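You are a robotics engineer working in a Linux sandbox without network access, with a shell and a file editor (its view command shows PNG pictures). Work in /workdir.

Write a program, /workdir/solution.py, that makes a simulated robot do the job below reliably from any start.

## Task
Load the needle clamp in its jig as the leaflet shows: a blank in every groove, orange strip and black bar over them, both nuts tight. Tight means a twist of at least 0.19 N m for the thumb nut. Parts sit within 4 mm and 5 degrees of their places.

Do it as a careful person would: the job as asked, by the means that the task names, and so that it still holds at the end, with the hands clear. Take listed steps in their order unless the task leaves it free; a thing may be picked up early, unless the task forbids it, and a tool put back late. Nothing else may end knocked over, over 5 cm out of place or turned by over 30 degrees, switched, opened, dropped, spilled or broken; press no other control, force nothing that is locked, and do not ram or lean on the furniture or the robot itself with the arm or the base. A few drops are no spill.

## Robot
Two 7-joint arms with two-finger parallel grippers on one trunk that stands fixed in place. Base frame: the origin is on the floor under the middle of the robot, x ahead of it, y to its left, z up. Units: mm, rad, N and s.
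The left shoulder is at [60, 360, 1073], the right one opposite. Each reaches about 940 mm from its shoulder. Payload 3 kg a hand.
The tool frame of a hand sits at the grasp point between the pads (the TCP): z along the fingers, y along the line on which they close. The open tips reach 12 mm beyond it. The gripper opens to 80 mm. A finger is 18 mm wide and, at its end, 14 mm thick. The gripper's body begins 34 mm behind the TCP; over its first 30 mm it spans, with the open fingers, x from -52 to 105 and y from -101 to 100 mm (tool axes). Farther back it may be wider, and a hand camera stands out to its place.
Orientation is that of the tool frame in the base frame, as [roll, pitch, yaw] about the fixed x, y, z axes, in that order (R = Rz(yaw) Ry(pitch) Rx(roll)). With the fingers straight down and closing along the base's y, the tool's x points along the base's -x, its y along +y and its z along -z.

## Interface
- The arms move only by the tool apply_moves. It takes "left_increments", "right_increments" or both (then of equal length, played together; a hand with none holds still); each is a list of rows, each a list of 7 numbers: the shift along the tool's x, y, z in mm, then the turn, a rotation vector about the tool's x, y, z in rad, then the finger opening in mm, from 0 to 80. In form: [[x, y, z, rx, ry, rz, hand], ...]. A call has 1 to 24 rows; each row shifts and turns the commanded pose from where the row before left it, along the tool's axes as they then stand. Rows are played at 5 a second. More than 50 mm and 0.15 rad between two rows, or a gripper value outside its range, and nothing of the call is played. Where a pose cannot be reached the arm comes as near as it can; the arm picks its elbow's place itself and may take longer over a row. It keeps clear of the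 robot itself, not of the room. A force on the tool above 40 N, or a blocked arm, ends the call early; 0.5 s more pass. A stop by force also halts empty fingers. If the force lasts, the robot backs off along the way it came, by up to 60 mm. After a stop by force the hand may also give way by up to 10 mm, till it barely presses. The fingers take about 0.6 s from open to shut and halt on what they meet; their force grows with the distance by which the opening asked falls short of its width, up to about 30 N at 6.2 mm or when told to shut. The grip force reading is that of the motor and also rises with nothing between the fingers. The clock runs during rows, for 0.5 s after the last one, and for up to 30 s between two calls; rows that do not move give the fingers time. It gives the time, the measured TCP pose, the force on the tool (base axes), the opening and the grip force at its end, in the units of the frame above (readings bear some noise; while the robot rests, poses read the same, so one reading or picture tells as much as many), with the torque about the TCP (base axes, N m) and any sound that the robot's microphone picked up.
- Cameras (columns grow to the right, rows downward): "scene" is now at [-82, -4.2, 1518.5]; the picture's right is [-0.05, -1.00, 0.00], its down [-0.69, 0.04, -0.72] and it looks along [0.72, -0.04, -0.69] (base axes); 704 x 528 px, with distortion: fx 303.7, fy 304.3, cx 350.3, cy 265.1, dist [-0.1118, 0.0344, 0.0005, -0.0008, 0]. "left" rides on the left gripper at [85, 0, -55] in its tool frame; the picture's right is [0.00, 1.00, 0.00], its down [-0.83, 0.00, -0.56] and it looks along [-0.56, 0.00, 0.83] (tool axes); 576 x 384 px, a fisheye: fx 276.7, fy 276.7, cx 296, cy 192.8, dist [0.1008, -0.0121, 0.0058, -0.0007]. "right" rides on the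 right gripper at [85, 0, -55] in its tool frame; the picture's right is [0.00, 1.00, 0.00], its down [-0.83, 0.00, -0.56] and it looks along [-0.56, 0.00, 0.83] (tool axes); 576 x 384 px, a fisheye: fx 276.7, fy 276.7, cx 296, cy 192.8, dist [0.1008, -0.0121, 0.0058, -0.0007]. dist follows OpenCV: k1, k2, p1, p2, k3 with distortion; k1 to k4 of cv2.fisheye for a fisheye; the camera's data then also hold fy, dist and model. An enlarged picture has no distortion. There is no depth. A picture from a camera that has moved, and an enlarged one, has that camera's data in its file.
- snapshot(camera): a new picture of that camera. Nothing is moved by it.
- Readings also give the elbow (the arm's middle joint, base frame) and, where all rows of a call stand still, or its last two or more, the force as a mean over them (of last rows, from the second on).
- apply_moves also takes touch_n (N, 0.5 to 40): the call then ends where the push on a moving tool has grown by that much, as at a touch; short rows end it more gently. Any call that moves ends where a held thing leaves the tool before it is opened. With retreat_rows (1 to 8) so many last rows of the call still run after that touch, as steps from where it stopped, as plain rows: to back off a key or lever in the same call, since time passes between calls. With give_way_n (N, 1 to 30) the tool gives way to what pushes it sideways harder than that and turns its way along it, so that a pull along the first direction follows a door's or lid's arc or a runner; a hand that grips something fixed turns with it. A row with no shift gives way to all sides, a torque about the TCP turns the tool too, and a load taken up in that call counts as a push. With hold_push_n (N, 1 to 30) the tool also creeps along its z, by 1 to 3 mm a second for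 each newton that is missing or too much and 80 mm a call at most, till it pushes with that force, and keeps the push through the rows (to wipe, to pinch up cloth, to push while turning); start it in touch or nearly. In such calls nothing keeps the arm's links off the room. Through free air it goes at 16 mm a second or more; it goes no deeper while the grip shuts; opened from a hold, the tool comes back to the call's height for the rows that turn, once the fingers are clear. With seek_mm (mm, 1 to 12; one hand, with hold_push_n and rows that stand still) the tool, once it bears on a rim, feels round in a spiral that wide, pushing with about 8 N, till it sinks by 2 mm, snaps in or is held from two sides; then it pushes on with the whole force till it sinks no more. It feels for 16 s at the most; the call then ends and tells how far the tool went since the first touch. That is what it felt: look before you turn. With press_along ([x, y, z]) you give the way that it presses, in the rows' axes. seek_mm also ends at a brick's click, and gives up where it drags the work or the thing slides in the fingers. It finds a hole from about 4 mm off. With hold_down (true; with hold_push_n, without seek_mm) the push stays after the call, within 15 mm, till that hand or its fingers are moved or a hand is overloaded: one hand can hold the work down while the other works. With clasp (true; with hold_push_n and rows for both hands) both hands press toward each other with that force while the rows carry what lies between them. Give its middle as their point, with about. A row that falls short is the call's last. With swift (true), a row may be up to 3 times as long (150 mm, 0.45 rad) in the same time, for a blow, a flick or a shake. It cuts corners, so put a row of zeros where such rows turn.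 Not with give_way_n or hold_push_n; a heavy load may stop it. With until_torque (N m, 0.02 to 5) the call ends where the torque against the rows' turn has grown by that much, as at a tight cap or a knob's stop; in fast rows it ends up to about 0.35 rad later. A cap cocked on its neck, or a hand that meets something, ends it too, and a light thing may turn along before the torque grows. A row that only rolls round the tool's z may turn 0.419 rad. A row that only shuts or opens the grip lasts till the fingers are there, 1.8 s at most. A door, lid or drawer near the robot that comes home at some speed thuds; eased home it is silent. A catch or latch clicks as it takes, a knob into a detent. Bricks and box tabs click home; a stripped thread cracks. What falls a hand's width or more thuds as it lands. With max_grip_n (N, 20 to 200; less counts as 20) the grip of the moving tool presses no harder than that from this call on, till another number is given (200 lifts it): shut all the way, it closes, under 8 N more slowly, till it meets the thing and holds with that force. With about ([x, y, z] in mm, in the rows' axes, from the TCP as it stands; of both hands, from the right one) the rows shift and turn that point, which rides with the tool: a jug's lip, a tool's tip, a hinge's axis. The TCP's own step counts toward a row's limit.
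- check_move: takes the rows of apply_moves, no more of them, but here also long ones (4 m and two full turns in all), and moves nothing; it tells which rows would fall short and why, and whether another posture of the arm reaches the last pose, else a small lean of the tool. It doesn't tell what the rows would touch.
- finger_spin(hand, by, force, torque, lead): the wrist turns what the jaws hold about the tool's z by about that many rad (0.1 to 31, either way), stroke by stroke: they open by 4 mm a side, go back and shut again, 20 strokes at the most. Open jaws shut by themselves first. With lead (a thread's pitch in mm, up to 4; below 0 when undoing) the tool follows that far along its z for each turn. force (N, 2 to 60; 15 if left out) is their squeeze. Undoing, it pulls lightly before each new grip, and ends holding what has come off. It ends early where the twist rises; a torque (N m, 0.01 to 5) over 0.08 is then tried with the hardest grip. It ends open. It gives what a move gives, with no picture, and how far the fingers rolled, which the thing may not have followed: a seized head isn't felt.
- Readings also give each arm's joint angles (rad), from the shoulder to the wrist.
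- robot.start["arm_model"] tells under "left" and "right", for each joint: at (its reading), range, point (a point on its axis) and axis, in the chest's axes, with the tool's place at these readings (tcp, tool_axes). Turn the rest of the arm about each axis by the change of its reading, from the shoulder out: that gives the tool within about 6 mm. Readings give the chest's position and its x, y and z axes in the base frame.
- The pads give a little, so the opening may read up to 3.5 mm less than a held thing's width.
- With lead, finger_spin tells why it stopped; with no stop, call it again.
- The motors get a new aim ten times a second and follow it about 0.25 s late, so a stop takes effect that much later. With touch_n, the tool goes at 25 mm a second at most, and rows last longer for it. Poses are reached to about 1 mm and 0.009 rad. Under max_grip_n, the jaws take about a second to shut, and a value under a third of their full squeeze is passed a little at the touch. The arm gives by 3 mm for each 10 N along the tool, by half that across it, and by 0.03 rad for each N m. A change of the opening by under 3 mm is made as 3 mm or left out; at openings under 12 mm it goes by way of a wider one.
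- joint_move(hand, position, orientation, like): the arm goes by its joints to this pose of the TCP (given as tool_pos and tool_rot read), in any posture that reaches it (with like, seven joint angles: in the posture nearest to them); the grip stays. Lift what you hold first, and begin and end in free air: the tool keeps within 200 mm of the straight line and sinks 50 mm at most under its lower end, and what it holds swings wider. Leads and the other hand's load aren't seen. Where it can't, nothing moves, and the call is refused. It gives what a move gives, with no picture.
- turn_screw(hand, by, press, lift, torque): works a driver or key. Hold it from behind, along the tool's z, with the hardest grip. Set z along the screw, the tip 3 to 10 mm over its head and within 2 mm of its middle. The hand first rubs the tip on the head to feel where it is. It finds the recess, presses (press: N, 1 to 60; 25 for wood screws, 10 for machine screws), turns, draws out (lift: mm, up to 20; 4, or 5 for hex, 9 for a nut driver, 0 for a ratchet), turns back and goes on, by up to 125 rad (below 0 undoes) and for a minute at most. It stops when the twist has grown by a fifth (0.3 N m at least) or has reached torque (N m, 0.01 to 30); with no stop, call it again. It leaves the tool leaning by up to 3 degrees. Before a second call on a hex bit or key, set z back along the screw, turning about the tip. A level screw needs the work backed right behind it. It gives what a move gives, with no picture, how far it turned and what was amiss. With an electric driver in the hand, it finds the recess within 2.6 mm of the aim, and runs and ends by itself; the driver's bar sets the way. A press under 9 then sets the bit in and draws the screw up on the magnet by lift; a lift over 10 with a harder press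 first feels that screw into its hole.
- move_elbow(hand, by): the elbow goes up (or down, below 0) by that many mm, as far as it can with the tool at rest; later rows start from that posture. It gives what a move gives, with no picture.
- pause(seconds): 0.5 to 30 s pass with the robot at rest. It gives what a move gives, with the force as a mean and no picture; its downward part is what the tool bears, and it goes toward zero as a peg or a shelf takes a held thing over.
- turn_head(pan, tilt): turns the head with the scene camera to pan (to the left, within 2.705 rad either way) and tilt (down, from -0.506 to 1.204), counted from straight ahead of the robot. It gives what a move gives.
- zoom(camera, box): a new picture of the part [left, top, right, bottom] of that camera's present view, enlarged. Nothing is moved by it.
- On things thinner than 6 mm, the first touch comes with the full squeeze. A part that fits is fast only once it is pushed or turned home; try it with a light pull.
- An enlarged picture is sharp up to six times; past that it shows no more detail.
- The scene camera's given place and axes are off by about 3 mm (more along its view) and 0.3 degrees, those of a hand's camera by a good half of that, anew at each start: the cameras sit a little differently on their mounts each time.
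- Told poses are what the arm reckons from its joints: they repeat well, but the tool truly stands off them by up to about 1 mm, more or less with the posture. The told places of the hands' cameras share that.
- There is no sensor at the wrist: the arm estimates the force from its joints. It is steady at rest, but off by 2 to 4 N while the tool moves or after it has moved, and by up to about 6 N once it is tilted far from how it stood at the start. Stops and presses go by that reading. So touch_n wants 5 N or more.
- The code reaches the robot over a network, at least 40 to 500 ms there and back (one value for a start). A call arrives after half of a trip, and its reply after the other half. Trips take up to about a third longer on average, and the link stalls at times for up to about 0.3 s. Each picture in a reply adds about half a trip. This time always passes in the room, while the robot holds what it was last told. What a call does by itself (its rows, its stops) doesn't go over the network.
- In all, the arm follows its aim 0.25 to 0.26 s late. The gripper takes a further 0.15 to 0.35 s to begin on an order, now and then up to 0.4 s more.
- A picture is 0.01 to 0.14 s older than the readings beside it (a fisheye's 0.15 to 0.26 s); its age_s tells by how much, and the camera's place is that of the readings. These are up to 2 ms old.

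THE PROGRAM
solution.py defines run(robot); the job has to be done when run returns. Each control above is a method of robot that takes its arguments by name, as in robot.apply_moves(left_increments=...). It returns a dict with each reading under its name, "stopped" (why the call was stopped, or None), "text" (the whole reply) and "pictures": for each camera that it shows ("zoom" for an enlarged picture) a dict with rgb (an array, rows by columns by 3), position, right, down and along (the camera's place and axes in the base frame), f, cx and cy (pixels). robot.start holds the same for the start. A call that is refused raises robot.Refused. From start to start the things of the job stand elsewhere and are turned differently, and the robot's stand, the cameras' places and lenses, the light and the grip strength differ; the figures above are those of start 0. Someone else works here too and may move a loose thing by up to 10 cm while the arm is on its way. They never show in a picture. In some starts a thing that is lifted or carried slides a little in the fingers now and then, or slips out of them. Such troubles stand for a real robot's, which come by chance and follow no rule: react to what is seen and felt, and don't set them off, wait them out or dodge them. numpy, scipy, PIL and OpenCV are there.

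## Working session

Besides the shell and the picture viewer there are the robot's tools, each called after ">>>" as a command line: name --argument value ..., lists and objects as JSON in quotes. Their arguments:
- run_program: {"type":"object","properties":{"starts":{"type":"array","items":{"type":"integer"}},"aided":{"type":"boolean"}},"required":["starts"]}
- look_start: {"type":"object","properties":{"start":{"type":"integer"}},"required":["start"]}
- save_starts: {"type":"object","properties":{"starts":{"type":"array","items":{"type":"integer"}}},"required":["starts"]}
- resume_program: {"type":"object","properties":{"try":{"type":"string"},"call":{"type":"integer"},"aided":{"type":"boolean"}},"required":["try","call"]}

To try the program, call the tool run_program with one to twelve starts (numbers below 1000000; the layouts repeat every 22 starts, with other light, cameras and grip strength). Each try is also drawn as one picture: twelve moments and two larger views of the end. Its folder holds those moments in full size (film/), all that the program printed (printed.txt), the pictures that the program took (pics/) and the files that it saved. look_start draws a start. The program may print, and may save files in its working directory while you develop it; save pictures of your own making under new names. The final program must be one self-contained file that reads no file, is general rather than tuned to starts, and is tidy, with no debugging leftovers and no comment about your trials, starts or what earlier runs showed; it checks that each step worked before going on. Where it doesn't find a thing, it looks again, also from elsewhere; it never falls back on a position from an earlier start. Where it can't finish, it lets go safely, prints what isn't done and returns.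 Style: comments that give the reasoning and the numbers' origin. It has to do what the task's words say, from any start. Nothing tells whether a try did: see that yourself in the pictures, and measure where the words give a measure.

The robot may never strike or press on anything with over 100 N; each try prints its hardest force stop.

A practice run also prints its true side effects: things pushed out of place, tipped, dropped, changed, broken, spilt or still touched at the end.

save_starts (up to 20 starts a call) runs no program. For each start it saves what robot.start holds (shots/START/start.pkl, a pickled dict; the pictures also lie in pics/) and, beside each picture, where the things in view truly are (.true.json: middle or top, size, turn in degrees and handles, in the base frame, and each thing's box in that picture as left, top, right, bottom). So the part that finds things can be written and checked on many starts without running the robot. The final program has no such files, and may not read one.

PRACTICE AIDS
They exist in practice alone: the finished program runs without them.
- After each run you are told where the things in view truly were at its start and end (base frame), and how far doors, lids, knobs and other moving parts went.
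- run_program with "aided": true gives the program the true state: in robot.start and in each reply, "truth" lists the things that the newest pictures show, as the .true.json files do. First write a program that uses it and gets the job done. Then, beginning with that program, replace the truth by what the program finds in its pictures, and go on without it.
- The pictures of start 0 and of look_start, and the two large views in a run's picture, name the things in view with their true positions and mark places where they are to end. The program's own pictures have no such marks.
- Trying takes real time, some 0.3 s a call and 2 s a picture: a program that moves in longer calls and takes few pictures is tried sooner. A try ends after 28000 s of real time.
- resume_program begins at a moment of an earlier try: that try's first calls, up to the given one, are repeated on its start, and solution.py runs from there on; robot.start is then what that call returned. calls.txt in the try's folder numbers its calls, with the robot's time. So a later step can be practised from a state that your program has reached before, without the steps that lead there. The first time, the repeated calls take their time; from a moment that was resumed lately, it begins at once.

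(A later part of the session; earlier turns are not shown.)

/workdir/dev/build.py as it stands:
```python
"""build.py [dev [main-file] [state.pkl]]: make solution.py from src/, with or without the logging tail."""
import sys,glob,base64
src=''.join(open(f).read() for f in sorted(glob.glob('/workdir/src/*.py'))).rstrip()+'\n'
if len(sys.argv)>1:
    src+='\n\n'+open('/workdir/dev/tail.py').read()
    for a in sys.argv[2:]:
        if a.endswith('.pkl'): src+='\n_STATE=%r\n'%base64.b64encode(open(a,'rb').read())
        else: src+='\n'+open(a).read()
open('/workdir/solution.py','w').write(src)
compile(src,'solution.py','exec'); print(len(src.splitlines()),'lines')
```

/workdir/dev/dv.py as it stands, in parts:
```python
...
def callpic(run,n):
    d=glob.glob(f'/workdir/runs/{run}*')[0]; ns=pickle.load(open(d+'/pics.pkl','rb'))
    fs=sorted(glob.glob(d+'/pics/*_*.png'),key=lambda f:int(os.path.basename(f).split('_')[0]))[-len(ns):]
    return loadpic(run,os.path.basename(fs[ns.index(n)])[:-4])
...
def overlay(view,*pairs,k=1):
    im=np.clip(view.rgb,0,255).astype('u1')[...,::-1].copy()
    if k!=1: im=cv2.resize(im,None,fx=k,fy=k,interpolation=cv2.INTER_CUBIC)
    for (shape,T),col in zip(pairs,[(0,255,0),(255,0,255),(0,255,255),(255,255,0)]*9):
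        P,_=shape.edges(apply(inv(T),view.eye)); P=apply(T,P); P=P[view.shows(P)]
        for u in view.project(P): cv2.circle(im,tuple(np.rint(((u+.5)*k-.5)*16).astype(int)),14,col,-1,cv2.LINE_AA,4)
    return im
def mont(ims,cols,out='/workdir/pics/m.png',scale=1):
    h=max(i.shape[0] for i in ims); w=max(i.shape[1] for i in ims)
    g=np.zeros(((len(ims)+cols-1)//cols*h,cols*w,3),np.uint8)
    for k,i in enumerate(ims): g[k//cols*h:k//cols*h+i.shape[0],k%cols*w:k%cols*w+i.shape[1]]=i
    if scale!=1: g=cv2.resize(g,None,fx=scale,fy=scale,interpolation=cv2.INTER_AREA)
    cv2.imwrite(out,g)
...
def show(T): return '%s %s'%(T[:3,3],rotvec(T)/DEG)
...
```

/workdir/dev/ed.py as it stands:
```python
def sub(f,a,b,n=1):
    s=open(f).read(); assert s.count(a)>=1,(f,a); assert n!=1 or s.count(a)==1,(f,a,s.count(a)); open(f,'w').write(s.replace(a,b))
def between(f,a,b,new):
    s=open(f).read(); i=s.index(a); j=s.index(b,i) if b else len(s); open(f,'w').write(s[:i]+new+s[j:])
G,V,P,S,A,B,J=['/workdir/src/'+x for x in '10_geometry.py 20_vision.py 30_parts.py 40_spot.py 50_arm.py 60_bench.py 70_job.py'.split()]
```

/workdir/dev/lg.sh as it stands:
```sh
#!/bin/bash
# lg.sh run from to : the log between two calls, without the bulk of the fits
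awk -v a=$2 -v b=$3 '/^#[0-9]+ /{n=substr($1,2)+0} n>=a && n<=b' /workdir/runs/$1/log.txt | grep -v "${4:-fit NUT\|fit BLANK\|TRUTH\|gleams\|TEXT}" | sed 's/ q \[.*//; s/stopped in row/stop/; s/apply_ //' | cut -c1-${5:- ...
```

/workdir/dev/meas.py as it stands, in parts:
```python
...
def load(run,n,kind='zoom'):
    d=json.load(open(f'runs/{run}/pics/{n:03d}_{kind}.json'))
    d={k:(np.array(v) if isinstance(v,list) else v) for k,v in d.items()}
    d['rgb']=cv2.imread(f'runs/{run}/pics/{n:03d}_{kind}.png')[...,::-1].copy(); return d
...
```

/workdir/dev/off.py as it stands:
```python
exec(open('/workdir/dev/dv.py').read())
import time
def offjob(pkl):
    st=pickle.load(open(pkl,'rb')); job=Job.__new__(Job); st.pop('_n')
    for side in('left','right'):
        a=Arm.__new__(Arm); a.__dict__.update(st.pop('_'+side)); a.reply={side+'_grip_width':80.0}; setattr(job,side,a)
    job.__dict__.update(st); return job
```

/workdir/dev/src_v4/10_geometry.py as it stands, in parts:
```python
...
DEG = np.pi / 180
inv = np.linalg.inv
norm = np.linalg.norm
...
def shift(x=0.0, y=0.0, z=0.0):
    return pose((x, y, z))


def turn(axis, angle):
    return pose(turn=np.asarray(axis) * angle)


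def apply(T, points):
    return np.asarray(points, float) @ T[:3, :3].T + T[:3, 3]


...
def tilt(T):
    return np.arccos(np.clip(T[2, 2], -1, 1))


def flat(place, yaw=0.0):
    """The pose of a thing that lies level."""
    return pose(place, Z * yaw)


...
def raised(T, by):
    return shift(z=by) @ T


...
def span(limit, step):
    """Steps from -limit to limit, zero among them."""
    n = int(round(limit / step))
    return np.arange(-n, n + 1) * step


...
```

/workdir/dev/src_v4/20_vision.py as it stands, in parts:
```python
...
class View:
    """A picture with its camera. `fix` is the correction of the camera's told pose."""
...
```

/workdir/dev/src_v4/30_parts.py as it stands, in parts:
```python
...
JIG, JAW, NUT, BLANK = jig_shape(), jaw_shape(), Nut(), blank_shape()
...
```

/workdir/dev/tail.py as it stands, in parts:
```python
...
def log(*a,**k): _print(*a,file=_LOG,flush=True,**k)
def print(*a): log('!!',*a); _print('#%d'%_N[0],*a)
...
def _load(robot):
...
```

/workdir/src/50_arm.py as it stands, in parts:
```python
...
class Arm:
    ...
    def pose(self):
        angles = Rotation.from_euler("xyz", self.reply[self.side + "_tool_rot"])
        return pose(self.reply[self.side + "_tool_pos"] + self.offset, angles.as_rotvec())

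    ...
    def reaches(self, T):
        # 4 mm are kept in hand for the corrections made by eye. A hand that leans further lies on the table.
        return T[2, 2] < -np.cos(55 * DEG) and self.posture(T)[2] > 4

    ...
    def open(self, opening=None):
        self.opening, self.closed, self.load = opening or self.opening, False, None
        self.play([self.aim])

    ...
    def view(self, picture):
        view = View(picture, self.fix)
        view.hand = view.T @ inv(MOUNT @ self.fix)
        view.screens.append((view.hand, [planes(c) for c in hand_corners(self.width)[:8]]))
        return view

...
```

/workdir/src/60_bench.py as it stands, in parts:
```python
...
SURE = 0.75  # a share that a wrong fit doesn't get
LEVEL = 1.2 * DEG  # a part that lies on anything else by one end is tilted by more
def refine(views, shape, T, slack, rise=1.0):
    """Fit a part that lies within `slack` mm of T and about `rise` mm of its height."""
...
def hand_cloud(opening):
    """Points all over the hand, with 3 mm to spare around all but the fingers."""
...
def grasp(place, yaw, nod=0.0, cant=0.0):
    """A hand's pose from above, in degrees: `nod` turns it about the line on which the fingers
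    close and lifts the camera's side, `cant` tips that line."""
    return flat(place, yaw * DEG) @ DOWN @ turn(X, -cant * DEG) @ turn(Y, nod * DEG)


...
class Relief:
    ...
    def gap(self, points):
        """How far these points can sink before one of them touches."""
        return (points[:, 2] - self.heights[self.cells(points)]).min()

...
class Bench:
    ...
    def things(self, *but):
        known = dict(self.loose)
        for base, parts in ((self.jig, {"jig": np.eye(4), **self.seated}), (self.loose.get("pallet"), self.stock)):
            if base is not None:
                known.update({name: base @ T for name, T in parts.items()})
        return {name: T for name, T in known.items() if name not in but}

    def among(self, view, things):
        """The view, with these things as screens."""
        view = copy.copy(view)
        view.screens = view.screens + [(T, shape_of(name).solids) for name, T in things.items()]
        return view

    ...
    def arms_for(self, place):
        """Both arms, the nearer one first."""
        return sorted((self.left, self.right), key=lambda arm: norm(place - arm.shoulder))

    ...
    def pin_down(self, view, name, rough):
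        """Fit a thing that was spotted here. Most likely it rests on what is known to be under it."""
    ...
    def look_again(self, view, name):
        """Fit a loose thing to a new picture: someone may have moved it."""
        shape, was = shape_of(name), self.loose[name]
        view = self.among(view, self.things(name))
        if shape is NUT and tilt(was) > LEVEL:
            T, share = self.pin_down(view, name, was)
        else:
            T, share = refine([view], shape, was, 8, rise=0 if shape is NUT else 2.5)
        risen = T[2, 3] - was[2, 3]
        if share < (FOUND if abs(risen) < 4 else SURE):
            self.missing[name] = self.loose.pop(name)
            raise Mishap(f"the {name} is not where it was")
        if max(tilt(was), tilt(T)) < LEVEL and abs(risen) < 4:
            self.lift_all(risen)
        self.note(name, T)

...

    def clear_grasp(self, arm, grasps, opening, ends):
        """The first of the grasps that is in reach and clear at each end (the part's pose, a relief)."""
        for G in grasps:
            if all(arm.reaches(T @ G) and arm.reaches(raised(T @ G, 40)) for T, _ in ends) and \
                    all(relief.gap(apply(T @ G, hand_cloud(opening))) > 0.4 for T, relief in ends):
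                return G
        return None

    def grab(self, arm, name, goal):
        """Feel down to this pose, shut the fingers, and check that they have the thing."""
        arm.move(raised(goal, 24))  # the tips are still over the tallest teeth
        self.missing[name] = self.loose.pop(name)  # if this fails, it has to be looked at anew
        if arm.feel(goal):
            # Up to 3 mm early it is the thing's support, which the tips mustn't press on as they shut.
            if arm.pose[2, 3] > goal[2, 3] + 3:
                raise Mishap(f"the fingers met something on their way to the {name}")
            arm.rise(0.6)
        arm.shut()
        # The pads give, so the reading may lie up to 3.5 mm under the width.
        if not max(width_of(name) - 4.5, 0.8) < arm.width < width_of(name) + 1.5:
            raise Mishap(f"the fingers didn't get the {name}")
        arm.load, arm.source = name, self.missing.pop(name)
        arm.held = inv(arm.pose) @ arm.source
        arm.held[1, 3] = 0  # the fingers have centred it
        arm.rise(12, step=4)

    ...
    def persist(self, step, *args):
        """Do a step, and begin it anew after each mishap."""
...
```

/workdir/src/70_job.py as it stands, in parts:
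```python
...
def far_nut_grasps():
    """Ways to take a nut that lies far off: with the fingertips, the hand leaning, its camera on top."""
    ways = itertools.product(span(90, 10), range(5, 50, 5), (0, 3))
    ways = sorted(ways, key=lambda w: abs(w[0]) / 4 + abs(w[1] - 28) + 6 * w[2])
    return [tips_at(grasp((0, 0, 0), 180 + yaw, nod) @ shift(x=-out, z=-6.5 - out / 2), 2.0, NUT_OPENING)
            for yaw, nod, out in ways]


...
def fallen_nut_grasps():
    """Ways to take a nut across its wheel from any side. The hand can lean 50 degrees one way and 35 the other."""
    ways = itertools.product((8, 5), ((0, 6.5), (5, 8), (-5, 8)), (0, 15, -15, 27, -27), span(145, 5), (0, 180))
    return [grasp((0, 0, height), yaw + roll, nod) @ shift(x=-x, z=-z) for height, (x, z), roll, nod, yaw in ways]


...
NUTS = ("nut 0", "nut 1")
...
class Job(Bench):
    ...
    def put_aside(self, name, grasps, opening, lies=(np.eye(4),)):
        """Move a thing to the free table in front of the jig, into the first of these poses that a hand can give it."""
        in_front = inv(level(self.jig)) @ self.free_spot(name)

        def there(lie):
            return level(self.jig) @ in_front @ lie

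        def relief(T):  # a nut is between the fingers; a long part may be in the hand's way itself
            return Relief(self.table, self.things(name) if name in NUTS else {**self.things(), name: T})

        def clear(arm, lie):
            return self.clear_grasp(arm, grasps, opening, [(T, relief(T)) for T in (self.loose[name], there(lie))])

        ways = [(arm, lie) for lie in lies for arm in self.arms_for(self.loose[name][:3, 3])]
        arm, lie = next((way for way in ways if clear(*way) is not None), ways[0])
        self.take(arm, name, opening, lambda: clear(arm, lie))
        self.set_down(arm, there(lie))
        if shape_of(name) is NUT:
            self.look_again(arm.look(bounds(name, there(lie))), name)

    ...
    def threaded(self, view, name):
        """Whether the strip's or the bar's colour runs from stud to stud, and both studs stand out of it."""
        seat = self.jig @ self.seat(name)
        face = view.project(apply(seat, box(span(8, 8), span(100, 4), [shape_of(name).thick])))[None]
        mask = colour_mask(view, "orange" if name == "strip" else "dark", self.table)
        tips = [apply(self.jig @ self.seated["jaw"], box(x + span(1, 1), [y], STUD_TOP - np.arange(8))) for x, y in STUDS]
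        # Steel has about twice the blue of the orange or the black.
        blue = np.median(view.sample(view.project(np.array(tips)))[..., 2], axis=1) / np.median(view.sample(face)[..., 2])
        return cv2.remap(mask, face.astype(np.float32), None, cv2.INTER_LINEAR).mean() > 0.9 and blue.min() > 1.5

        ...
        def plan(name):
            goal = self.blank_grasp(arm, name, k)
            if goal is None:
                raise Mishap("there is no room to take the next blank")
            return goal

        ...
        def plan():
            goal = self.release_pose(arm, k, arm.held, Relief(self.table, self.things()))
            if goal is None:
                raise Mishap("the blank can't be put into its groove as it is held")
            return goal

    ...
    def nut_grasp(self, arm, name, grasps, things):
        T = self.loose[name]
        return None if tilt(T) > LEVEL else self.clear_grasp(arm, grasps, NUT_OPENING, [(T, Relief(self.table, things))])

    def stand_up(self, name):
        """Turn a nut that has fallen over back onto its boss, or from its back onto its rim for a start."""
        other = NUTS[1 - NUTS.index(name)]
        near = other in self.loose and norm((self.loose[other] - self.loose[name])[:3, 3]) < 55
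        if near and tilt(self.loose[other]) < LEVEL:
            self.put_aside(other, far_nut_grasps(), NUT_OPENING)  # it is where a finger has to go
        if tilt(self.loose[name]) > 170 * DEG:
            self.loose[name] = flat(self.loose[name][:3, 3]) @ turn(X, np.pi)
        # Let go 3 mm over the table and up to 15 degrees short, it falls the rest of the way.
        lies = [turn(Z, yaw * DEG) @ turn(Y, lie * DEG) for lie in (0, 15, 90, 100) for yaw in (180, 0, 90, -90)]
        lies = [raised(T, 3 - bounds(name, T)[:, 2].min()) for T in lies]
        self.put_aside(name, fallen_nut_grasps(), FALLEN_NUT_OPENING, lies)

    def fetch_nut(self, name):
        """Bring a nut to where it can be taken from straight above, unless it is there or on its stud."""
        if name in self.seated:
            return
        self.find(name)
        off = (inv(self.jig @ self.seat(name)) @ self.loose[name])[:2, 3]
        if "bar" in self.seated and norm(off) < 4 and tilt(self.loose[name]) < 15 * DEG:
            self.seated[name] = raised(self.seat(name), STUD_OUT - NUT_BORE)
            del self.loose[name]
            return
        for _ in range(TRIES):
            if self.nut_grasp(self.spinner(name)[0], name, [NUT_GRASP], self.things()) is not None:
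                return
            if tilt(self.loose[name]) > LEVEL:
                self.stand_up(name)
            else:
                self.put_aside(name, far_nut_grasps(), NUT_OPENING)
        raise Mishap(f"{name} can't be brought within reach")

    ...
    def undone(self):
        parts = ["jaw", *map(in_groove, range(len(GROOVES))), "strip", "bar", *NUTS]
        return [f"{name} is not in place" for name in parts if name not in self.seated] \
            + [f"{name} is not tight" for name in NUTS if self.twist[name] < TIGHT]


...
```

```bash
cd /workdir && python - <<'EOF'
exec(open('dev/ed.py').read())
sub(J,'blue.min() > 1.5','blue.min() > 1.3')
sub(J,'''    ways = itertools.product((8, 5), ((0, 6.5), (5, 8), (-5, 8)), (0, 15, -15, 27, -27), span(145, 5), (0, 180))
    return [grasp((0, 0, height), yaw + roll, nod) @ shift(x=-x, z=-z) for height, (x, z), roll, nod, yaw in ways]''',
'''    ways = itertools.product((8, 5, 11), ((0, 6.5), (5, 8), (-5, 8), (0, 9.5)), sorted(span(90, 15), key=abs),
                             span(145, 5), (0, 180))
    return [grasp((0, 0, height), yaw + roll, nod) @ shift(x=-x, z=-z) for height, (x, z), roll, nod, yaw in ways]''')
between(B,'    def clear_grasp(self','    def grab(self','''    def clear_grasps(self, arm, grasps, opening, ends):
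        """Those of the grasps that are in reach and clear at each end (the part's pose, a relief)."""
        for G in grasps:
            if all(arm.reaches(T @ G) and arm.reaches(raised(T @ G, 40)) for T, _ in ends) and \\
                    all(relief.gap(apply(T @ G, hand_cloud(opening))) > 0.4 for T, relief in ends):
                yield G

    def clear_grasp(self, *args):
        return next(self.clear_grasps(*args), None)

''')
between(J,'        def clear(arm, lie):','        self.set_down(arm, there(lie))','''        def clear(arm, grasps, *poses):
            return self.clear_grasps(arm, grasps, opening, [(T, relief(T)) for T in poses])

        takes = {arm: list(clear(arm, grasps, self.loose[name])) for arm in self.arms_for(self.loose[name][:3, 3])}
        ways = list(itertools.product(lies, takes))
        lie, arm = next(((lie, arm) for lie, arm in ways if any(map(len, clear(arm, takes[arm], there(lie))))), ways[0])
        self.take(arm, name, opening, lambda: next(clear(arm, grasps, self.loose[name], there(lie)), None))
''')
sub(J,'''        near = other in self.loose and norm((self.loose[other] - self.loose[name])[:3, 3]) < 55''','''        near = other in self.loose and norm((self.loose[other] - self.loose[name])[:2, 3]) < 55''')
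sub(J,'''for lie in (0, 15, 90, 100) for yaw''','''for lie in (0, 15, 90, 100, 180) for yaw''')
sub(J,'''            if tilt(self.loose[name]) > LEVEL:
                self.stand_up(name)
''','''            if self.nut_grasp(self.arms_for(self.loose[name][:3, 3])[0], name, far_nut_grasps(), self.things(name)) is None:
                self.stand_up(name)
''')
EOF
cat > dev/t6.py <<'EOF'
exec(open('/workdir/dev/off.py').read())
class Done(Exception): pass
def rig(job):
    def take(arm,name,opening,plan):
        G=plan(); 
        if G is None: print('  no room'); raise Done
        T=job.loose[name]@G; print('  ',name,arm.side,'take',show(T),'lean %.0f'%(180-tilt(T)/DEG),'G',show(G)); arm.held=inv(G); arm.load=name
    def set_down(arm,T): print('   put',show(T),'tilt %.0f'%(tilt(T)/DEG),'lean %.0f'%(180-tilt(T@inv(arm.held))/DEG)); raise Done
    job.take,job.set_down=take,set_down; job.missing.clear(); return job
def go(job,name,T,tag):
    print(tag); job.loose[name]=T; job.seated.pop(name,None); t0=time.time()
    try: job.fetch_nut(name)
    except Done: pass
    print('   %.0fs'%(time.time()-t0),flush=True)
def lying(c,yaw,lie): return flat(c,yaw*DEG)@turn(Y,lie*DEG)@shift(z=-6.5)
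if __name__=='__main__':
    job=rig(offjob('/workdir/runs/027_start73/state_286_fetch_nut_nut0.pkl'))
    go(job,'nut 0',pose((831.7,-159.1,764.55),np.array((0.16,17.8,-1.05))*DEG),'73')
    job=rig(offjob('/workdir/runs/027_start70/state_337_fetch_nut_nut0.pkl'))
    job.loose['nut 1']=flat((879.4,-311.3,739.9))
    go(job,'nut 0',pose((932.9,-318.64,752.48),np.array((178.21,25.29,0))*DEG),'70')
    job.loose['nut 1']=flat((636,-115,739.9))
    go(job,'nut 0',pose((932.9,-318.64,752.48),np.array((178.21,25.29,0))*DEG),'70b')
EOF
python dev/t6.py
```

```text
73
   nut 0 right take [ 839.02 -159.23  783.59] [  1.59 172.79  -0.11] lean 7 G [ 1.15  0.   20.36] [  0. 155.   0.]
   put [636.32 -49.69 742.71] [  -0.     -0.   -179.97] tilt 0 lean 25
   6s
70
   nut 1 right take [ 876.15 -311.3   756.79] [173.87  -0.    46.59] lean 30 G [-3.25  0.   16.89] [173.87  -0.    46.59]
   put [637.39 -50.23 739.98] [0.   0.   0.06] tilt 0 lean 30
   0s
70b
   nut 0 right take [ 930.78 -318.64  756.67] [166.3    0.    68.88] lean 45 G [-2.12  0.   -4.19] [ 0. 45.  0.]
   put [592.39 -50.28 757.66] [ -0.05 100.     0.04] tilt 100 lean 35
   2s
```

```bash
cd /workdir && python - <<'EOF'
exec(open('dev/ed.py').read())
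sub(J,'''for lie, arm in ways if any(map(len, clear(arm, takes[arm], there(lie))))), ways[0])''','''for lie, arm in ways for _ in clear(arm, takes[arm], there(lie))), ways[0])''')
import glob,re
tot=0
for f in sorted(glob.glob('runs/*/log.txt')):
    L=open(f).read().split('\n'); ev=[]
    calls=[l for l in L if l.startswith('#')]
    if not calls: continue
    last=None
    for i,l in enumerate(L):
        if l.startswith('#'): last=l
        if ('slipped' in l or 'shifted' in l) and l.startswith('!!') and not any('dropped' in x for x in L[max(0,i-6):i]):
            ev.append(l[11:50]+' @'+last[:75])
    print(f[5:-8],calls[0].split()[0],calls[-1].split()[0],ev if ev else '') if ev or int(f[5:8])>=20 else None
EOF
```

```text
020_start2 #1 #423 
020_start22 #1 #418 
020_start25 #1 #236 
020_start3 #1 #229 
020_start8 #1 #244 
020_start9 #1 #241 ['the strip slipped out of the right hand @#203 t412 apply_ r rows12  -> [808.2 -35.4 815.3] w0.0 g26 F[ 1.3 -0.2 -2.6']
021_start26 #1 #413 
022_start0 #1 #4 
023_start0 #1 #3 
024_start25 #1 #514 
024_start26 #1 #432 
024_start3 #1 #310 
024_start8 #1 #406 
024_start9 #1 #400 
025_start44 #1 #482 
025_start45 #1 #373 
025_start46 #1 #373 
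025_start48 #1 #275 
025_start49 #1 #248 
025_start50 #1 #477 
025_start54 #1 #276 
025_start55 #1 #225 
026_start47 #1 #376 
026_start48 #1 #273 
026_start49 #1 #372 
026_start51 #1 #332 
026_start52 #1 #333 
026_start53 #1 #337 
026_start54 #1 #385 
026_start55 #1 #374 
027_start66 #1 #544 
027_start67 #1 #358 
027_start68 #1 #472 
027_start69 #1 #248 
027_start70 #1 #343 ['the strip slipped out of the right hand @#239 t577 apply_ r rows5  -> [ 736.  -340.6  785.8] w0.0 g20 F[-1.2  0.9  0', 'the nut 0 slipped out of the right hand @#320 t783 apply_ r rows16  -> [ 898.8 -255.1  817.8] w0.0 g18 F[-2.1 -0.6  ']
027_start71 #1 #460 
027_start72 #1 #501 ['the bar slipped out of the right hand. @#218 t427 apply_ r rows12  -> [ 812.4 -195.5  817.1] w0.0 g30 F[-0.6  0.3 -']
027_start73 #1 #291 
```

```bash
cd /workdir && ls dev/m_*; cat > dev/m_res.py <<'EOF'
def _main(robot):
    job=_load(robot)
    def work():
        for step, names in ((job.fetch_nut, NUTS), (job.run_down, NUTS), (job.tighten, NUTS[::-1])):
            for name in names: job.persist(step, name)
        job.persist(job.inspect_grooves, job.right)
    for stage in (work, functools.partial(job.persist, job.stand_back)):
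        try: stage()
        except Stuck as stuck: print(f"Stopped: {stuck}.")
    print(job.undone(),job.twist)
EOF
python dev/build.py dev dev/m_res.py runs/027_start73/state_286_fetch_nut_nut0.pkl
```

```text
dev/m_bl.py
dev/m_chaos.py
dev/m_exp.py
dev/m_flats.py
dev/m_nut.py
dev/m_nut2.py
dev/m_scan.py
dev/m_survey.py
dev/m_tq.py
1981 lines
```

>>> resume_program --try "027_start73" --call 286 --aided true

```text
start 73: the program ran to its end; ended at 1039 s after 42 calls; force stops 0; side effects: none; picture: runs/028_start73/film.png
truly, at the start (base frame, mm): grooved clamp jaw middle [649.0, -374.0, 761.0], turned -89.0 degrees; needle blank middle [667.0, 305.0, 762.0], turned -67.0 degrees; needle blank middle [675.0, 289.0, 762.0], turned -67.0 degrees; needle blank middle [683.0, 273.0, 762.0], turned -67.0 degrees; needle blank middle [688.0, 255.0, 762.0], turned -67.0 degrees; needle blank middle [696.0, 239.0, 762.0], turned -67.0 degrees; needle blank middle [704.0, 223.0, 762.0], turned -67.0 degrees; needle blank middle [709.0, 206.0, 762.0], turned -67.0 degrees; needle blank middle [717.0, 189.0, 762.0], turned -67.0 degrees; needle blank middle [725.0, 173.0, 762.0], turned -67.0 degrees; needle blank middle [730.0, 156.0, 762.0], turned -67.0 degrees; pressure strip middle [749.0, -347.0, 763.0], turned -96.0 degrees; clamp bar middle [809.0, -353.0, 765.0], turned -96.0 degrees; thumb nut middle [922.0, -210.0, 746.0], turned -94.0 degrees; thumb nut middle [916.0, -329.0, 746.0], turned -91.0 degrees; blank pallet middle [700.0, 231.0, 752.0], turned -67.0 degrees
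truly, at the end (base frame, mm): grooved clamp jaw middle [816.0, -50.0, 771.0], turned -90.0 degrees; needle blank middle [775.0, -131.0, 763.0], turned -90.0 degrees; needle blank middle [777.0, -113.0, 763.0], turned -90.0 degrees; needle blank middle [776.0, -95.0, 763.0], turned -90.0 degrees; needle blank middle [775.0, -77.0, 763.0], turned -90.0 degrees; needle blank middle [776.0, -59.0, 763.0], turned -90.0 degrees; needle blank middle [775.0, -42.0, 763.0], turned -90.0 degrees; needle blank middle [776.0, -23.0, 763.0], turned -90.0 degrees; needle blank middle [776.0, -5.0, 763.0], turned -90.0 degrees; needle blank middle [776.0, 13.0, 763.0], turned -90.0 degrees; needle blank middle [776.0, 31.0, 763.0], turned -90.0 degrees; pressure strip middle [807.0, -51.0, 768.0], turned -90.0 degrees; clamp bar middle [806.0, -51.0, 776.0], turned -90.0 degrees; thumb nut middle [834.0, -159.0, 771.0], turned -92.0 degrees; thumb nut middle [916.0, -329.0, 746.0], turned -91.0 degrees; blank pallet middle [699.0, 233.0, 752.0], turned -68.0 degrees
#292 Mishap: the nut 0 is not where it was.
#299 Mishap: the nut 0 is not where it was.
#306 Mishap: the nut 0 is not where it was.
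#313 Mishap: the nut 0 is not where it was.
#320 Mishap: the nut 0 is not where it was.
#327 Mishap: the nut 0 is not where it was.
#327 Stopped: the nut 0 is not where it was.
#328 ['nut 0 is not in place', 'nut 1 is not in place', 'nut 0 is not tight', 'nut 1 is not tight'] {'nut 0': 0.0, 'nut 1': 0.0}
```

```bash
cd /workdir && dev/lg.sh 028_start73 286 293 "TRUTH\|TEXT" 170 | awk '!/fit NUT/ || ++c%14==0' | head -30; python - <<'EOF'
exec(open('/workdir/dev/dv.py').read())
ns=pickle.load(open('runs/028_start73/pics.pkl','rb')); print(ns)
mont([overlay(View(callpic('028_start73',n))) for n in (289,292)],2)
EOF
```

```text
#287 t744 r rows2  -> [ 744.2 -158.9  853.5] w79.5 g0 F[1.2 2.1 0.2] 
   fit NUT [289] [ 828.11 -161.2   793.23] [-101.15   41.41  101.15] q0.37 moved [-0.03  0.5  -0.04] 209:0.36
   fit NUT [289] [ 825.43 -155.36  774.29] [ 21.07  88.2  -21.07] q0.34 moved [ 0.06 -0.07  0.18] 185:0.33
   fit NUT [289] [ 831.66 -159.1   764.97] [ -5.38  15.05 -57.33] q0.93 moved [ 1.14 -1.17 -0.13] 166:0.93
   fit NUT [289] [ 840.19 -158.65  771.37] [  89.71    2.2  -144.75] q0.46 moved [ 0.17  0.53 -0.06] 182:0.47
   fit NUT [289] [ 834.52 -165.05  778.38] [-68.46 110.84  31.43] q0.35 moved [0.26 0.29 0.31] 227:0.36
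   fit NUT [289] [ 834.91 -153.9   778.39] [ 70.42 109.78 -35.52] q0.36 moved [0.05 0.34 0.76] 220:0.36
   fit NUT [289] [ 832.95 -158.56  779.06] [ 82.08 144.44  -4.68] q0.44 moved [-0.95 -0.19 -0.64] 193:0.44
   find_in ('nut 0', 288, True, '[ 831.55 -159.4   764.54] [ 0.16 17.71 -1.04]')
#290 t769 r rows24  -> [ 699.7 -158.8  840.9] w31.2 g0 F[-0.6  1.4 -0.7] 
#291 t772 r rows11  -> [ 839.  -159.5  827.6] w31.2 g0 F[ 0.4  1.8 -1.5] 
   fit NUT [292] [ 802.68 -162.52  803.16] [-103.1   39.1  103.1] q0.00 moved [ 0. -0.  0.] 166:0.00
   fit NUT [292] [ 806.12 -153.85  793.31] [ 22.2  88.  -22.2] q0.00 moved [ 0.  0. -0.] 200:0.00
   fit NUT [292] [ 810.14 -154.7   790.43] [ 13.32  25.37 -58.5 ] q0.00 moved [-0.01  0.05 -0.01] 203:0.00
   fit NUT [292] [ 806.31 -154.5   798.9 ] [  73.77   15.46 -145.1 ] q0.00 moved [-0.01  0.   -0.06] 150:0.00
   fit NUT [292] [ 797.98 -164.81  807.48] [-75.75 102.52  51.58] q0.32 moved [0.06 0.46 0.04] 161:0.32
   fit NUT [292] [ 805.21 -152.07  797.15] [ 60.94 100.52 -36.74] q0.40 moved [0.02 0.22 0.34] 199:0.40
   fit NUT [292] [ 803.55 -154.48  805.96] [ 78.   137.17 -12.73] q0.00 moved [-0.03  0.02 -0.  ] 219:0.00
!! Mishap: the nut 0 is not where it was.
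== checkpoint fetch_nut_nut0 call 292 real 436 s
#293 t792 r rows24  -> [ 699.9 -159.4  841. ] w80.1 g0 F[-1.   2.  -0.3] 
[288, 289, 292, 295, 296, 299, 302, 303, 306, 309, 310, 313, 316, 317, 320, 323, 324, 327]
```

View /workdir/pics/m.png

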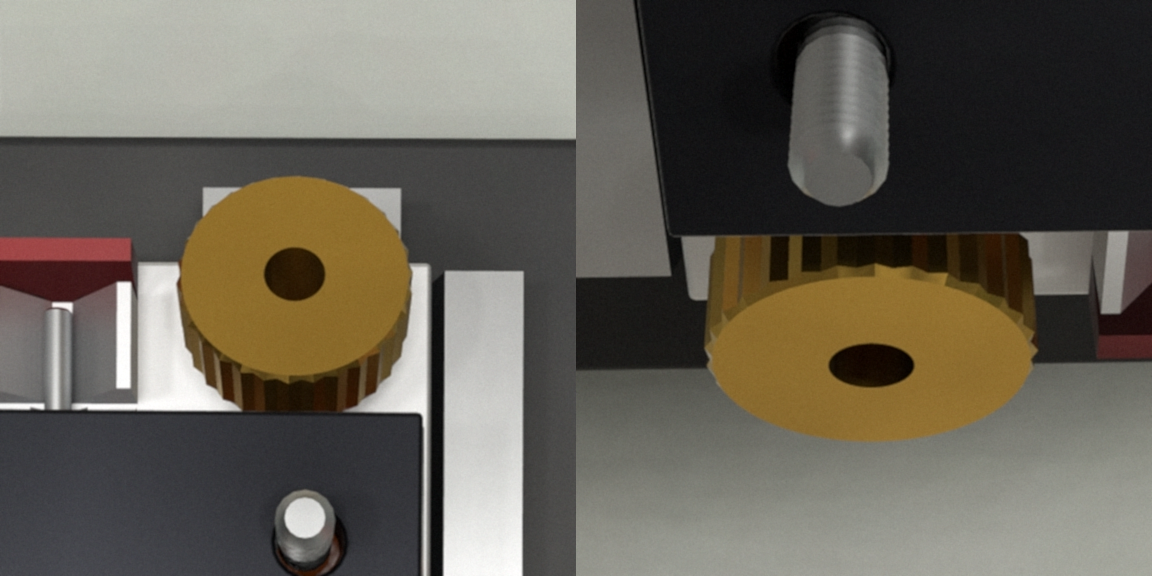

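```bash
cd /workdir && python - <<'EOF'
exec(open('dev/ed.py').read())
sub(B,'''            T, share = self.pin_down(view, name, was)
        else:''','''            T, share = refine([view], NUT, was, 3, rise=2.0)
            if share < SURE:  # it may have rolled on
                T, share = self.pin_down(view, name, was)
        else:''')
exec(open('/workdir/dev/off.py').read())
job=offjob('/workdir/runs/027_start73/state_286_fetch_nut_nut0.pkl')
job.loose['nut 0']=pose((831.55,-159.4,764.54),np.array((0.16,17.71,-1.04))*DEG)
v=View(callpic('028_start73',292),job.right.fix)
T,q=refine([job.among(v,job.things('nut 0'))],NUT,job.loose['nut 0'],3,2.0); print(show(T),q)
EOF
python dev/build.py dev dev/m_res.py runs/027_start73/state_286_fetch_nut_nut0.pkl
```

```text
[ 830.93 -159.14  766.37] [-0.58 17.56 -0.93] 0.8904109589041096
1983 lines
```

```bash
cd /workdir && python - <<'EOF'
exec(open('dev/ed.py').read())
sub(B,'''            if share < SURE:  # it may have rolled on
''','''            sight = T[:3, 3] - view.eye  # a picture tells its distance poorly, so it keeps its height
            T = shift(*sight * (was - T)[2, 3] / sight[2]) @ T
            if share < SURE:  # it may have rolled on
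''')
EOF
python dev/build.py dev dev/m_res.py runs/027_start73/state_286_fetch_nut_nut0.pkl
```

```text
1985 lines
```

>>> resume_program --try "027_start73" --call 286 --aided true

```text
start 73: the program ran to its end; ended at 1401 s after 192 calls; force stops 0; side effects: none; picture: runs/029_start73/film.png
truly, at the start (base frame, mm): grooved clamp jaw middle [649.0, -374.0, 761.0], turned -89.0 degrees; needle blank middle [667.0, 305.0, 762.0], turned -67.0 degrees; needle blank middle [675.0, 289.0, 762.0], turned -67.0 degrees; needle blank middle [683.0, 273.0, 762.0], turned -67.0 degrees; needle blank middle [688.0, 255.0, 762.0], turned -67.0 degrees; needle blank middle [696.0, 239.0, 762.0], turned -67.0 degrees; needle blank middle [704.0, 223.0, 762.0], turned -67.0 degrees; needle blank middle [709.0, 206.0, 762.0], turned -67.0 degrees; needle blank middle [717.0, 189.0, 762.0], turned -67.0 degrees; needle blank middle [725.0, 173.0, 762.0], turned -67.0 degrees; needle blank middle [730.0, 156.0, 762.0], turned -67.0 degrees; pressure strip middle [749.0, -347.0, 763.0], turned -96.0 degrees; clamp bar middle [809.0, -353.0, 765.0], turned -96.0 degrees; thumb nut middle [922.0, -210.0, 746.0], turned -94.0 degrees; thumb nut middle [916.0, -329.0, 746.0], turned -91.0 degrees; blank pallet middle [700.0, 231.0, 752.0], turned -67.0 degrees
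truly, at the end (base frame, mm): grooved clamp jaw middle [816.0, -50.0, 771.0], turned -90.0 degrees; needle blank middle [776.0, -131.0, 764.0], turned -90.0 degrees; needle blank middle [777.0, -113.0, 764.0], turned -90.0 degrees; needle blank middle [777.0, -95.0, 764.0], turned -90.0 degrees; needle blank middle [776.0, -77.0, 764.0], turned -90.0 degrees; needle blank middle [776.0, -59.0, 764.0], turned -90.0 degrees; needle blank middle [775.0, -41.0, 764.0], turned -90.0 degrees; needle blank middle [776.0, -23.0, 764.0], turned -90.0 degrees; needle blank middle [776.0, -5.0, 764.0], turned -90.0 degrees; needle blank middle [777.0, 13.0, 764.0], turned -90.0 degrees; needle blank middle [776.0, 31.0, 764.0], turned -90.0 degrees; pressure strip middle [808.0, -50.0, 768.0], turned -90.0 degrees; clamp bar middle [807.0, -50.0, 776.0], turned -90.0 degrees; thumb nut middle [807.0, -160.0, 787.0], turned 59.0 degrees; thumb nut middle [807.0, 60.0, 787.0], turned -117.0 degrees; blank pallet middle [699.0, 233.0, 752.0], turned -68.0 degrees
#478 [] {'nut 0': np.float64(0.29600000000000004), 'nut 1': np.float64(0.2533333333333333)}
```

```bash
cd /workdir && cat > dev/m_res2.py <<'EOF'
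def _main(robot):
    job=_load(robot)
    for a in (job.left,job.right): a.aim=a.pose; a.opening=80.0; a.closed=False; a.load=None
    for stage in (functools.partial(job.persist, job.find,'nut 1'), functools.partial(job.persist, job.stand_back)):
        try: stage()
        except Stuck as stuck: print(f"Stopped: {stuck}.")
EOF
ls runs/027_start67/state_31*; python dev/build.py dev dev/m_res2.py runs/027_start67/state_313_fetch_nut_nut1.pkl
```

```text
runs/027_start67/state_313_fetch_nut_nut1.pkl
runs/027_start67/state_313_run_down_nut1.pkl
1981 lines
```

>>> resume_program --try "027_start67" --call 346

```text
start 67: the program ran to its end; ended at 1176 s after 61 calls; force stops 0; side effects: nc nut on the floor; picture: runs/030_start67/film.png
truly, at the start (base frame, mm): grooved clamp jaw middle [623.0, -386.0, 761.0], turned -93.0 degrees; needle blank middle [672.0, 339.0, 762.0], turned -64.0 degrees; needle blank middle [681.0, 323.0, 762.0], turned -64.0 degrees; needle blank middle [690.0, 307.0, 762.0], turned -64.0 degrees; needle blank middle [696.0, 290.0, 762.0], turned -64.0 degrees; needle blank middle [705.0, 275.0, 762.0], turned -64.0 degrees; needle blank middle [714.0, 259.0, 762.0], turned -64.0 degrees; needle blank middle [720.0, 242.0, 762.0], turned -64.0 degrees; needle blank middle [729.0, 226.0, 762.0], turned -64.0 degrees; needle blank middle [738.0, 211.0, 762.0], turned -64.0 degrees; needle blank middle [744.0, 194.0, 762.0], turned -64.0 degrees; pressure strip middle [718.0, -319.0, 763.0], turned -85.0 degrees; clamp bar middle [778.0, -314.0, 765.0], turned -85.0 degrees; thumb nut middle [851.0, -274.0, 746.0], turned -97.0 degrees; thumb nut middle [907.0, -269.0, 746.0], turned -80.0 degrees; blank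 pallet middle [709.0, 267.0, 752.0], turned -64.0 degrees
truly, at the end (base frame, mm): grooved clamp jaw middle [816.0, -50.0, 771.0], turned -90.0 degrees; needle blank middle [776.0, -131.0, 764.0], turned -90.0 degrees; needle blank middle [776.0, -113.0, 764.0], turned -90.0 degrees; needle blank middle [775.0, -95.0, 764.0], turned -90.0 degrees; needle blank middle [776.0, -77.0, 764.0], turned -90.0 degrees; needle blank middle [775.0, -59.0, 764.0], turned -90.0 degrees; needle blank middle [775.0, -41.0, 764.0], turned -90.0 degrees; needle blank middle [776.0, -23.0, 764.0], turned -90.0 degrees; needle blank middle [775.0, -5.0, 764.0], turned -90.0 degrees; needle blank middle [776.0, 13.0, 764.0], turned -90.0 degrees; needle blank middle [776.0, 31.0, 764.0], turned -90.0 degrees; pressure strip middle [807.0, -50.0, 768.0], turned -90.0 degrees; clamp bar middle [807.0, -49.0, 776.0], turned -90.0 degrees; thumb nut middle [807.0, -160.0, 787.0], turned -124.0 degrees; thumb nut middle [111.0, -853.0, 6.0], turned 160.0 degrees; blank pallet middle [709.0, 266.0, 752.0], turned -64.0 degrees
#372 Stopped: the nut 1 is nowhere to be seen.
```

```bash
cd /workdir && grep "^#" runs/030_start67/log.txt | sed 's/apply_ //; s/{.*}//; s/F\[[^]]*\]//' | cut -c1-130
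```

```text
#314 t979 r rows4  -> [540.9   0.8 950.4] w80.0 g0   q [ 1.5  0.7 -1.   1.7 -2.8 -0.6  0.6]
#315 t983 joint_ r rows0  -> [541.3   0.8 950. ] w80.0 g0   q [-0.3  0.4  1.   2.2 -1.3  0.6 -1.4]
#316 t989 r rows24  -> [ 500.6 -316.6 1036. ] w80.0 g0   q [-0.5 -0.5  0.6  2.7  0.4  0.6 -0.3]
#317 t990 r rows2  -> [ 499.2 -329.7 1039. ] w80.0 g0   q [-0.5 -0.5  0.6  2.7  0.4  0.6 -0.2]
#318 t992 joint_ r rows0  -> [ 499.3 -329.5 1038.8] w80.0 g0   q [ 0.  -0.4  0.1  2.7  0.   0.6  0.1]
#319 t998 l rows24  -> [500.  196.3 948.9] w80.0 g0   q [-0.1 -0.1  0.3  2.7 -1.   0.1 -1.2]
#320 t1001 l rows15  -> [721.6  60.1 854.8] w80.0 g0   q [ 0.   0.7  0.4  1.7 -1.4  0.4 -1.7]
#323 t1011 l rows24  -> [500.4 195.8 947.8] w80.0 g0   q [-0.  -0.1  0.4  2.7 -0.4  0.2 -0.4]
#324 t1015 l rows15  -> [ 500.7  331.5 1040.5] w80.0 g0   q [-0.1 -0.4  0.2  2.7  0.1  0.6  0. ]
#327 t1021 r rows6  -> [ 499.9 -129.5 1039.1] w80.0 g0   q [ 0.1 -0.2  0.4  2.5 -0.1  0.7  0.6]
#328 t1022 joint_ r rows0  -> [ 499.7 -129.2 1039.3] w80.0 g0   q [ 0.  -0.2  0.5  2.5 -0.   0.6  0.5]
#336 t1050 l rows6  -> [ 500.3  131.  1040.5] w80.0 g0   q [-0.  -0.3  0.5  2.5 -0.   0.7  0.5]
#337 t1050 joint_ l rows0  -> [ 500.3  131.1 1040.6] w80.0 g0   q [-0.  -0.3  0.5  2.5 -0.   0.7  0.5]
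#343 t1088 l rows6  -> [ 499.7  331.4 1040.7] w80.0 g0   q [-0.1 -0.4  0.2  2.7  0.1  0.6  0. ]
#344 t1094 r rows24  -> [ 535.9 -341.1  861.8] w80.0 g0   q [-0.4  0.2  0.3  2.4 -2.6  0.  -0.5]
#345 t1095 r rows2  -> [ 537.6 -349.5  854. ] w80.0 g0   q [-0.5  0.3  0.4  2.4 -2.7  0.1 -0.6]
#348 t1103 r rows24  -> [ 501.5 -330.8 1030.7] w80.0 g0   q [-0.2 -0.4  0.3  2.7  0.2  0.6 -0.2]
#349 t1104 r rows2  -> [ 500.  -329.7 1039.3] w80.0 g0   q [-0.2 -0.4  0.3  2.7  0.2  0.6 -0. ]
#350 t1110 r rows24  -> [ 500.4 -340.5  946.5] w80.0 g0   q [-0.1 -0.2  0.   2.8 -0.6 -0.1 -2. ]
#351 t1114 r rows13  -> [ 748.  -351.1  853.3] w80.0 g0   q [-0.2  0.7  0.1  1.9 -1.2 -0.  -2.1]
#354 t1119 r rows11  -> [539.    0.4 855.3] w80.0 g0   q [ 0.6  0.4  0.   2.2 -1.4  0.4 -1.2]
#357 t1123 r rows6  -> [749.6  -1.7 854.2] w80.0 g0   q [ 0.3  0.8  0.2  1.5 -1.   0.4 -1.8]
#360 t1135 r rows24  -> [ 499.7 -165.2  946.7] w80.0 g0   q [ 0.3 -0.1  0.1  2.6 -0.6  0.3 -0.2]
#361 t1138 r rows16  -> [ 500.3 -330.3 1038.7] w80.0 g0   q [ 0.3 -0.4 -0.2  2.7 -0.2  0.6  0.2]
#362 t1144 l rows24  -> [540.6 350.1 863.1] w80.0 g0   q [-0.4  0.3  0.3  2.3 -2.6  0.  -0.5]
#363 t1145 l rows2  -> [541.5 351.2 855.7] w80.0 g0   q [-0.5  0.3  0.4  2.3 -2.7  0.1 -0.6]
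#366 t1153 l rows24  -> [ 501.3  331.7 1033.5] w80.0 g0   q [-0.2 -0.4  0.3  2.7  0.2  0.6 -0.2]
#367 t1154 l rows2  -> [ 500.6  330.7 1041. ] w80.0 g0   q [-0.2 -0.4  0.3  2.7  0.2  0.6 -0.1]
#368 t1156 joint_ l rows0  -> [ 500.3  331.1 1040.6] w80.0 g0   q [-0.  -0.4  0.1  2.7  0.   0.6  0.1]
#369 t1161 l rows24  -> [501.5 340.1 948.8] w80.0 g0   q [-0.  -0.2 -0.1  2.8 -0.9 -0.1 -1.7]
#370 t1165 l rows13  -> [752.  350.2 855.9] w80.0 g0   q [-0.3  0.7  0.2  1.9 -1.1  0.  -2.2]
#373 t1173 l rows24  -> [501.  340.1 948.7] w80.0 g0   q [ 0.1 -0.2 -0.1  2.8 -0.2  0.2 -0.8]
#374 t1176 l rows13  -> [ 499.7  331.  1041.2] w80.0 g0   q [ 0.  -0.4  0.1  2.7  0.   0.6  0.1]
```

```bash
cd /workdir && awk 'length>120 {print FILENAME":"FNR": "$0}' src/*.py; python -m pyflakes --version 2>&1 | head -1; head -3 src/10_geometry.py; python - <<'EOF'
import re,glob,ast
src=''.join(open(f).read() for f in sorted(glob.glob('/workdir/src/*.py')))
t=ast.parse(src)
names=set()
for n in ast.walk(t):
    if isinstance(n,(ast.FunctionDef,ast.ClassDef)): names.add(n.name)
    if isinstance(n,ast.Name) and isinstance(n.ctx,ast.Store): names.add(n.id)
    if isinstance(n,ast.Attribute) and isinstance(n.ctx,ast.Store): names.add(n.attr)
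print([n for n in names if len(re.findall(r'\b'+n+r'\b',src))<2])
EOF
```

```text
src/20_vision.py:195:     end = np.sign(points[:, 1]) * (np.abs(points[:, 1]) > (shape.ends or np.inf)) * (np.abs(jacobian[:, 1]) > 0.3 * scale)
src/60_bench.py:24:         for moves in (grid_moves(x=(far / 4, far / 32), z=(far / 2, far / 6), rx=(0.15, 0.05), rz=(far / 500, far / 4000)),
src/70_job.py:23:     ways = sorted(ways, key=lambda w: 5 * w[0] + abs(w[1] - middle) / 6 + (w[1] / 25) ** 2 + abs(w[2] - 27) / 6 + w[3] + w[4])
src/70_job.py:38:     return [turn(X, -cant * DEG) @ tips_at(grasp((along, 0, 0), 0, -nod), -depth, 0) for along, nod, cant, depth in ways]
src/70_job.py:136:         tips = [apply(self.jig @ self.seated["jaw"], box(x + span(1, 1), [y], STUD_TOP - np.arange(8))) for x, y in STUDS]
src/70_job.py:138:         blue = np.median(view.sample(view.project(np.array(tips)))[..., 2], axis=1) / np.median(view.sample(face)[..., 2])
src/70_job.py:361:         return None if tilt(T) > LEVEL else self.clear_grasp(arm, grasps, NUT_OPENING, [(T, Relief(self.table, things))])
src/70_job.py:389:             if self.nut_grasp(self.arms_for(self.loose[name][:3, 3])[0], name, far_nut_grasps(), self.things(name)) is None:
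python3.13: No module named pyflakes
import copy
import functools
import itertools
[]
```

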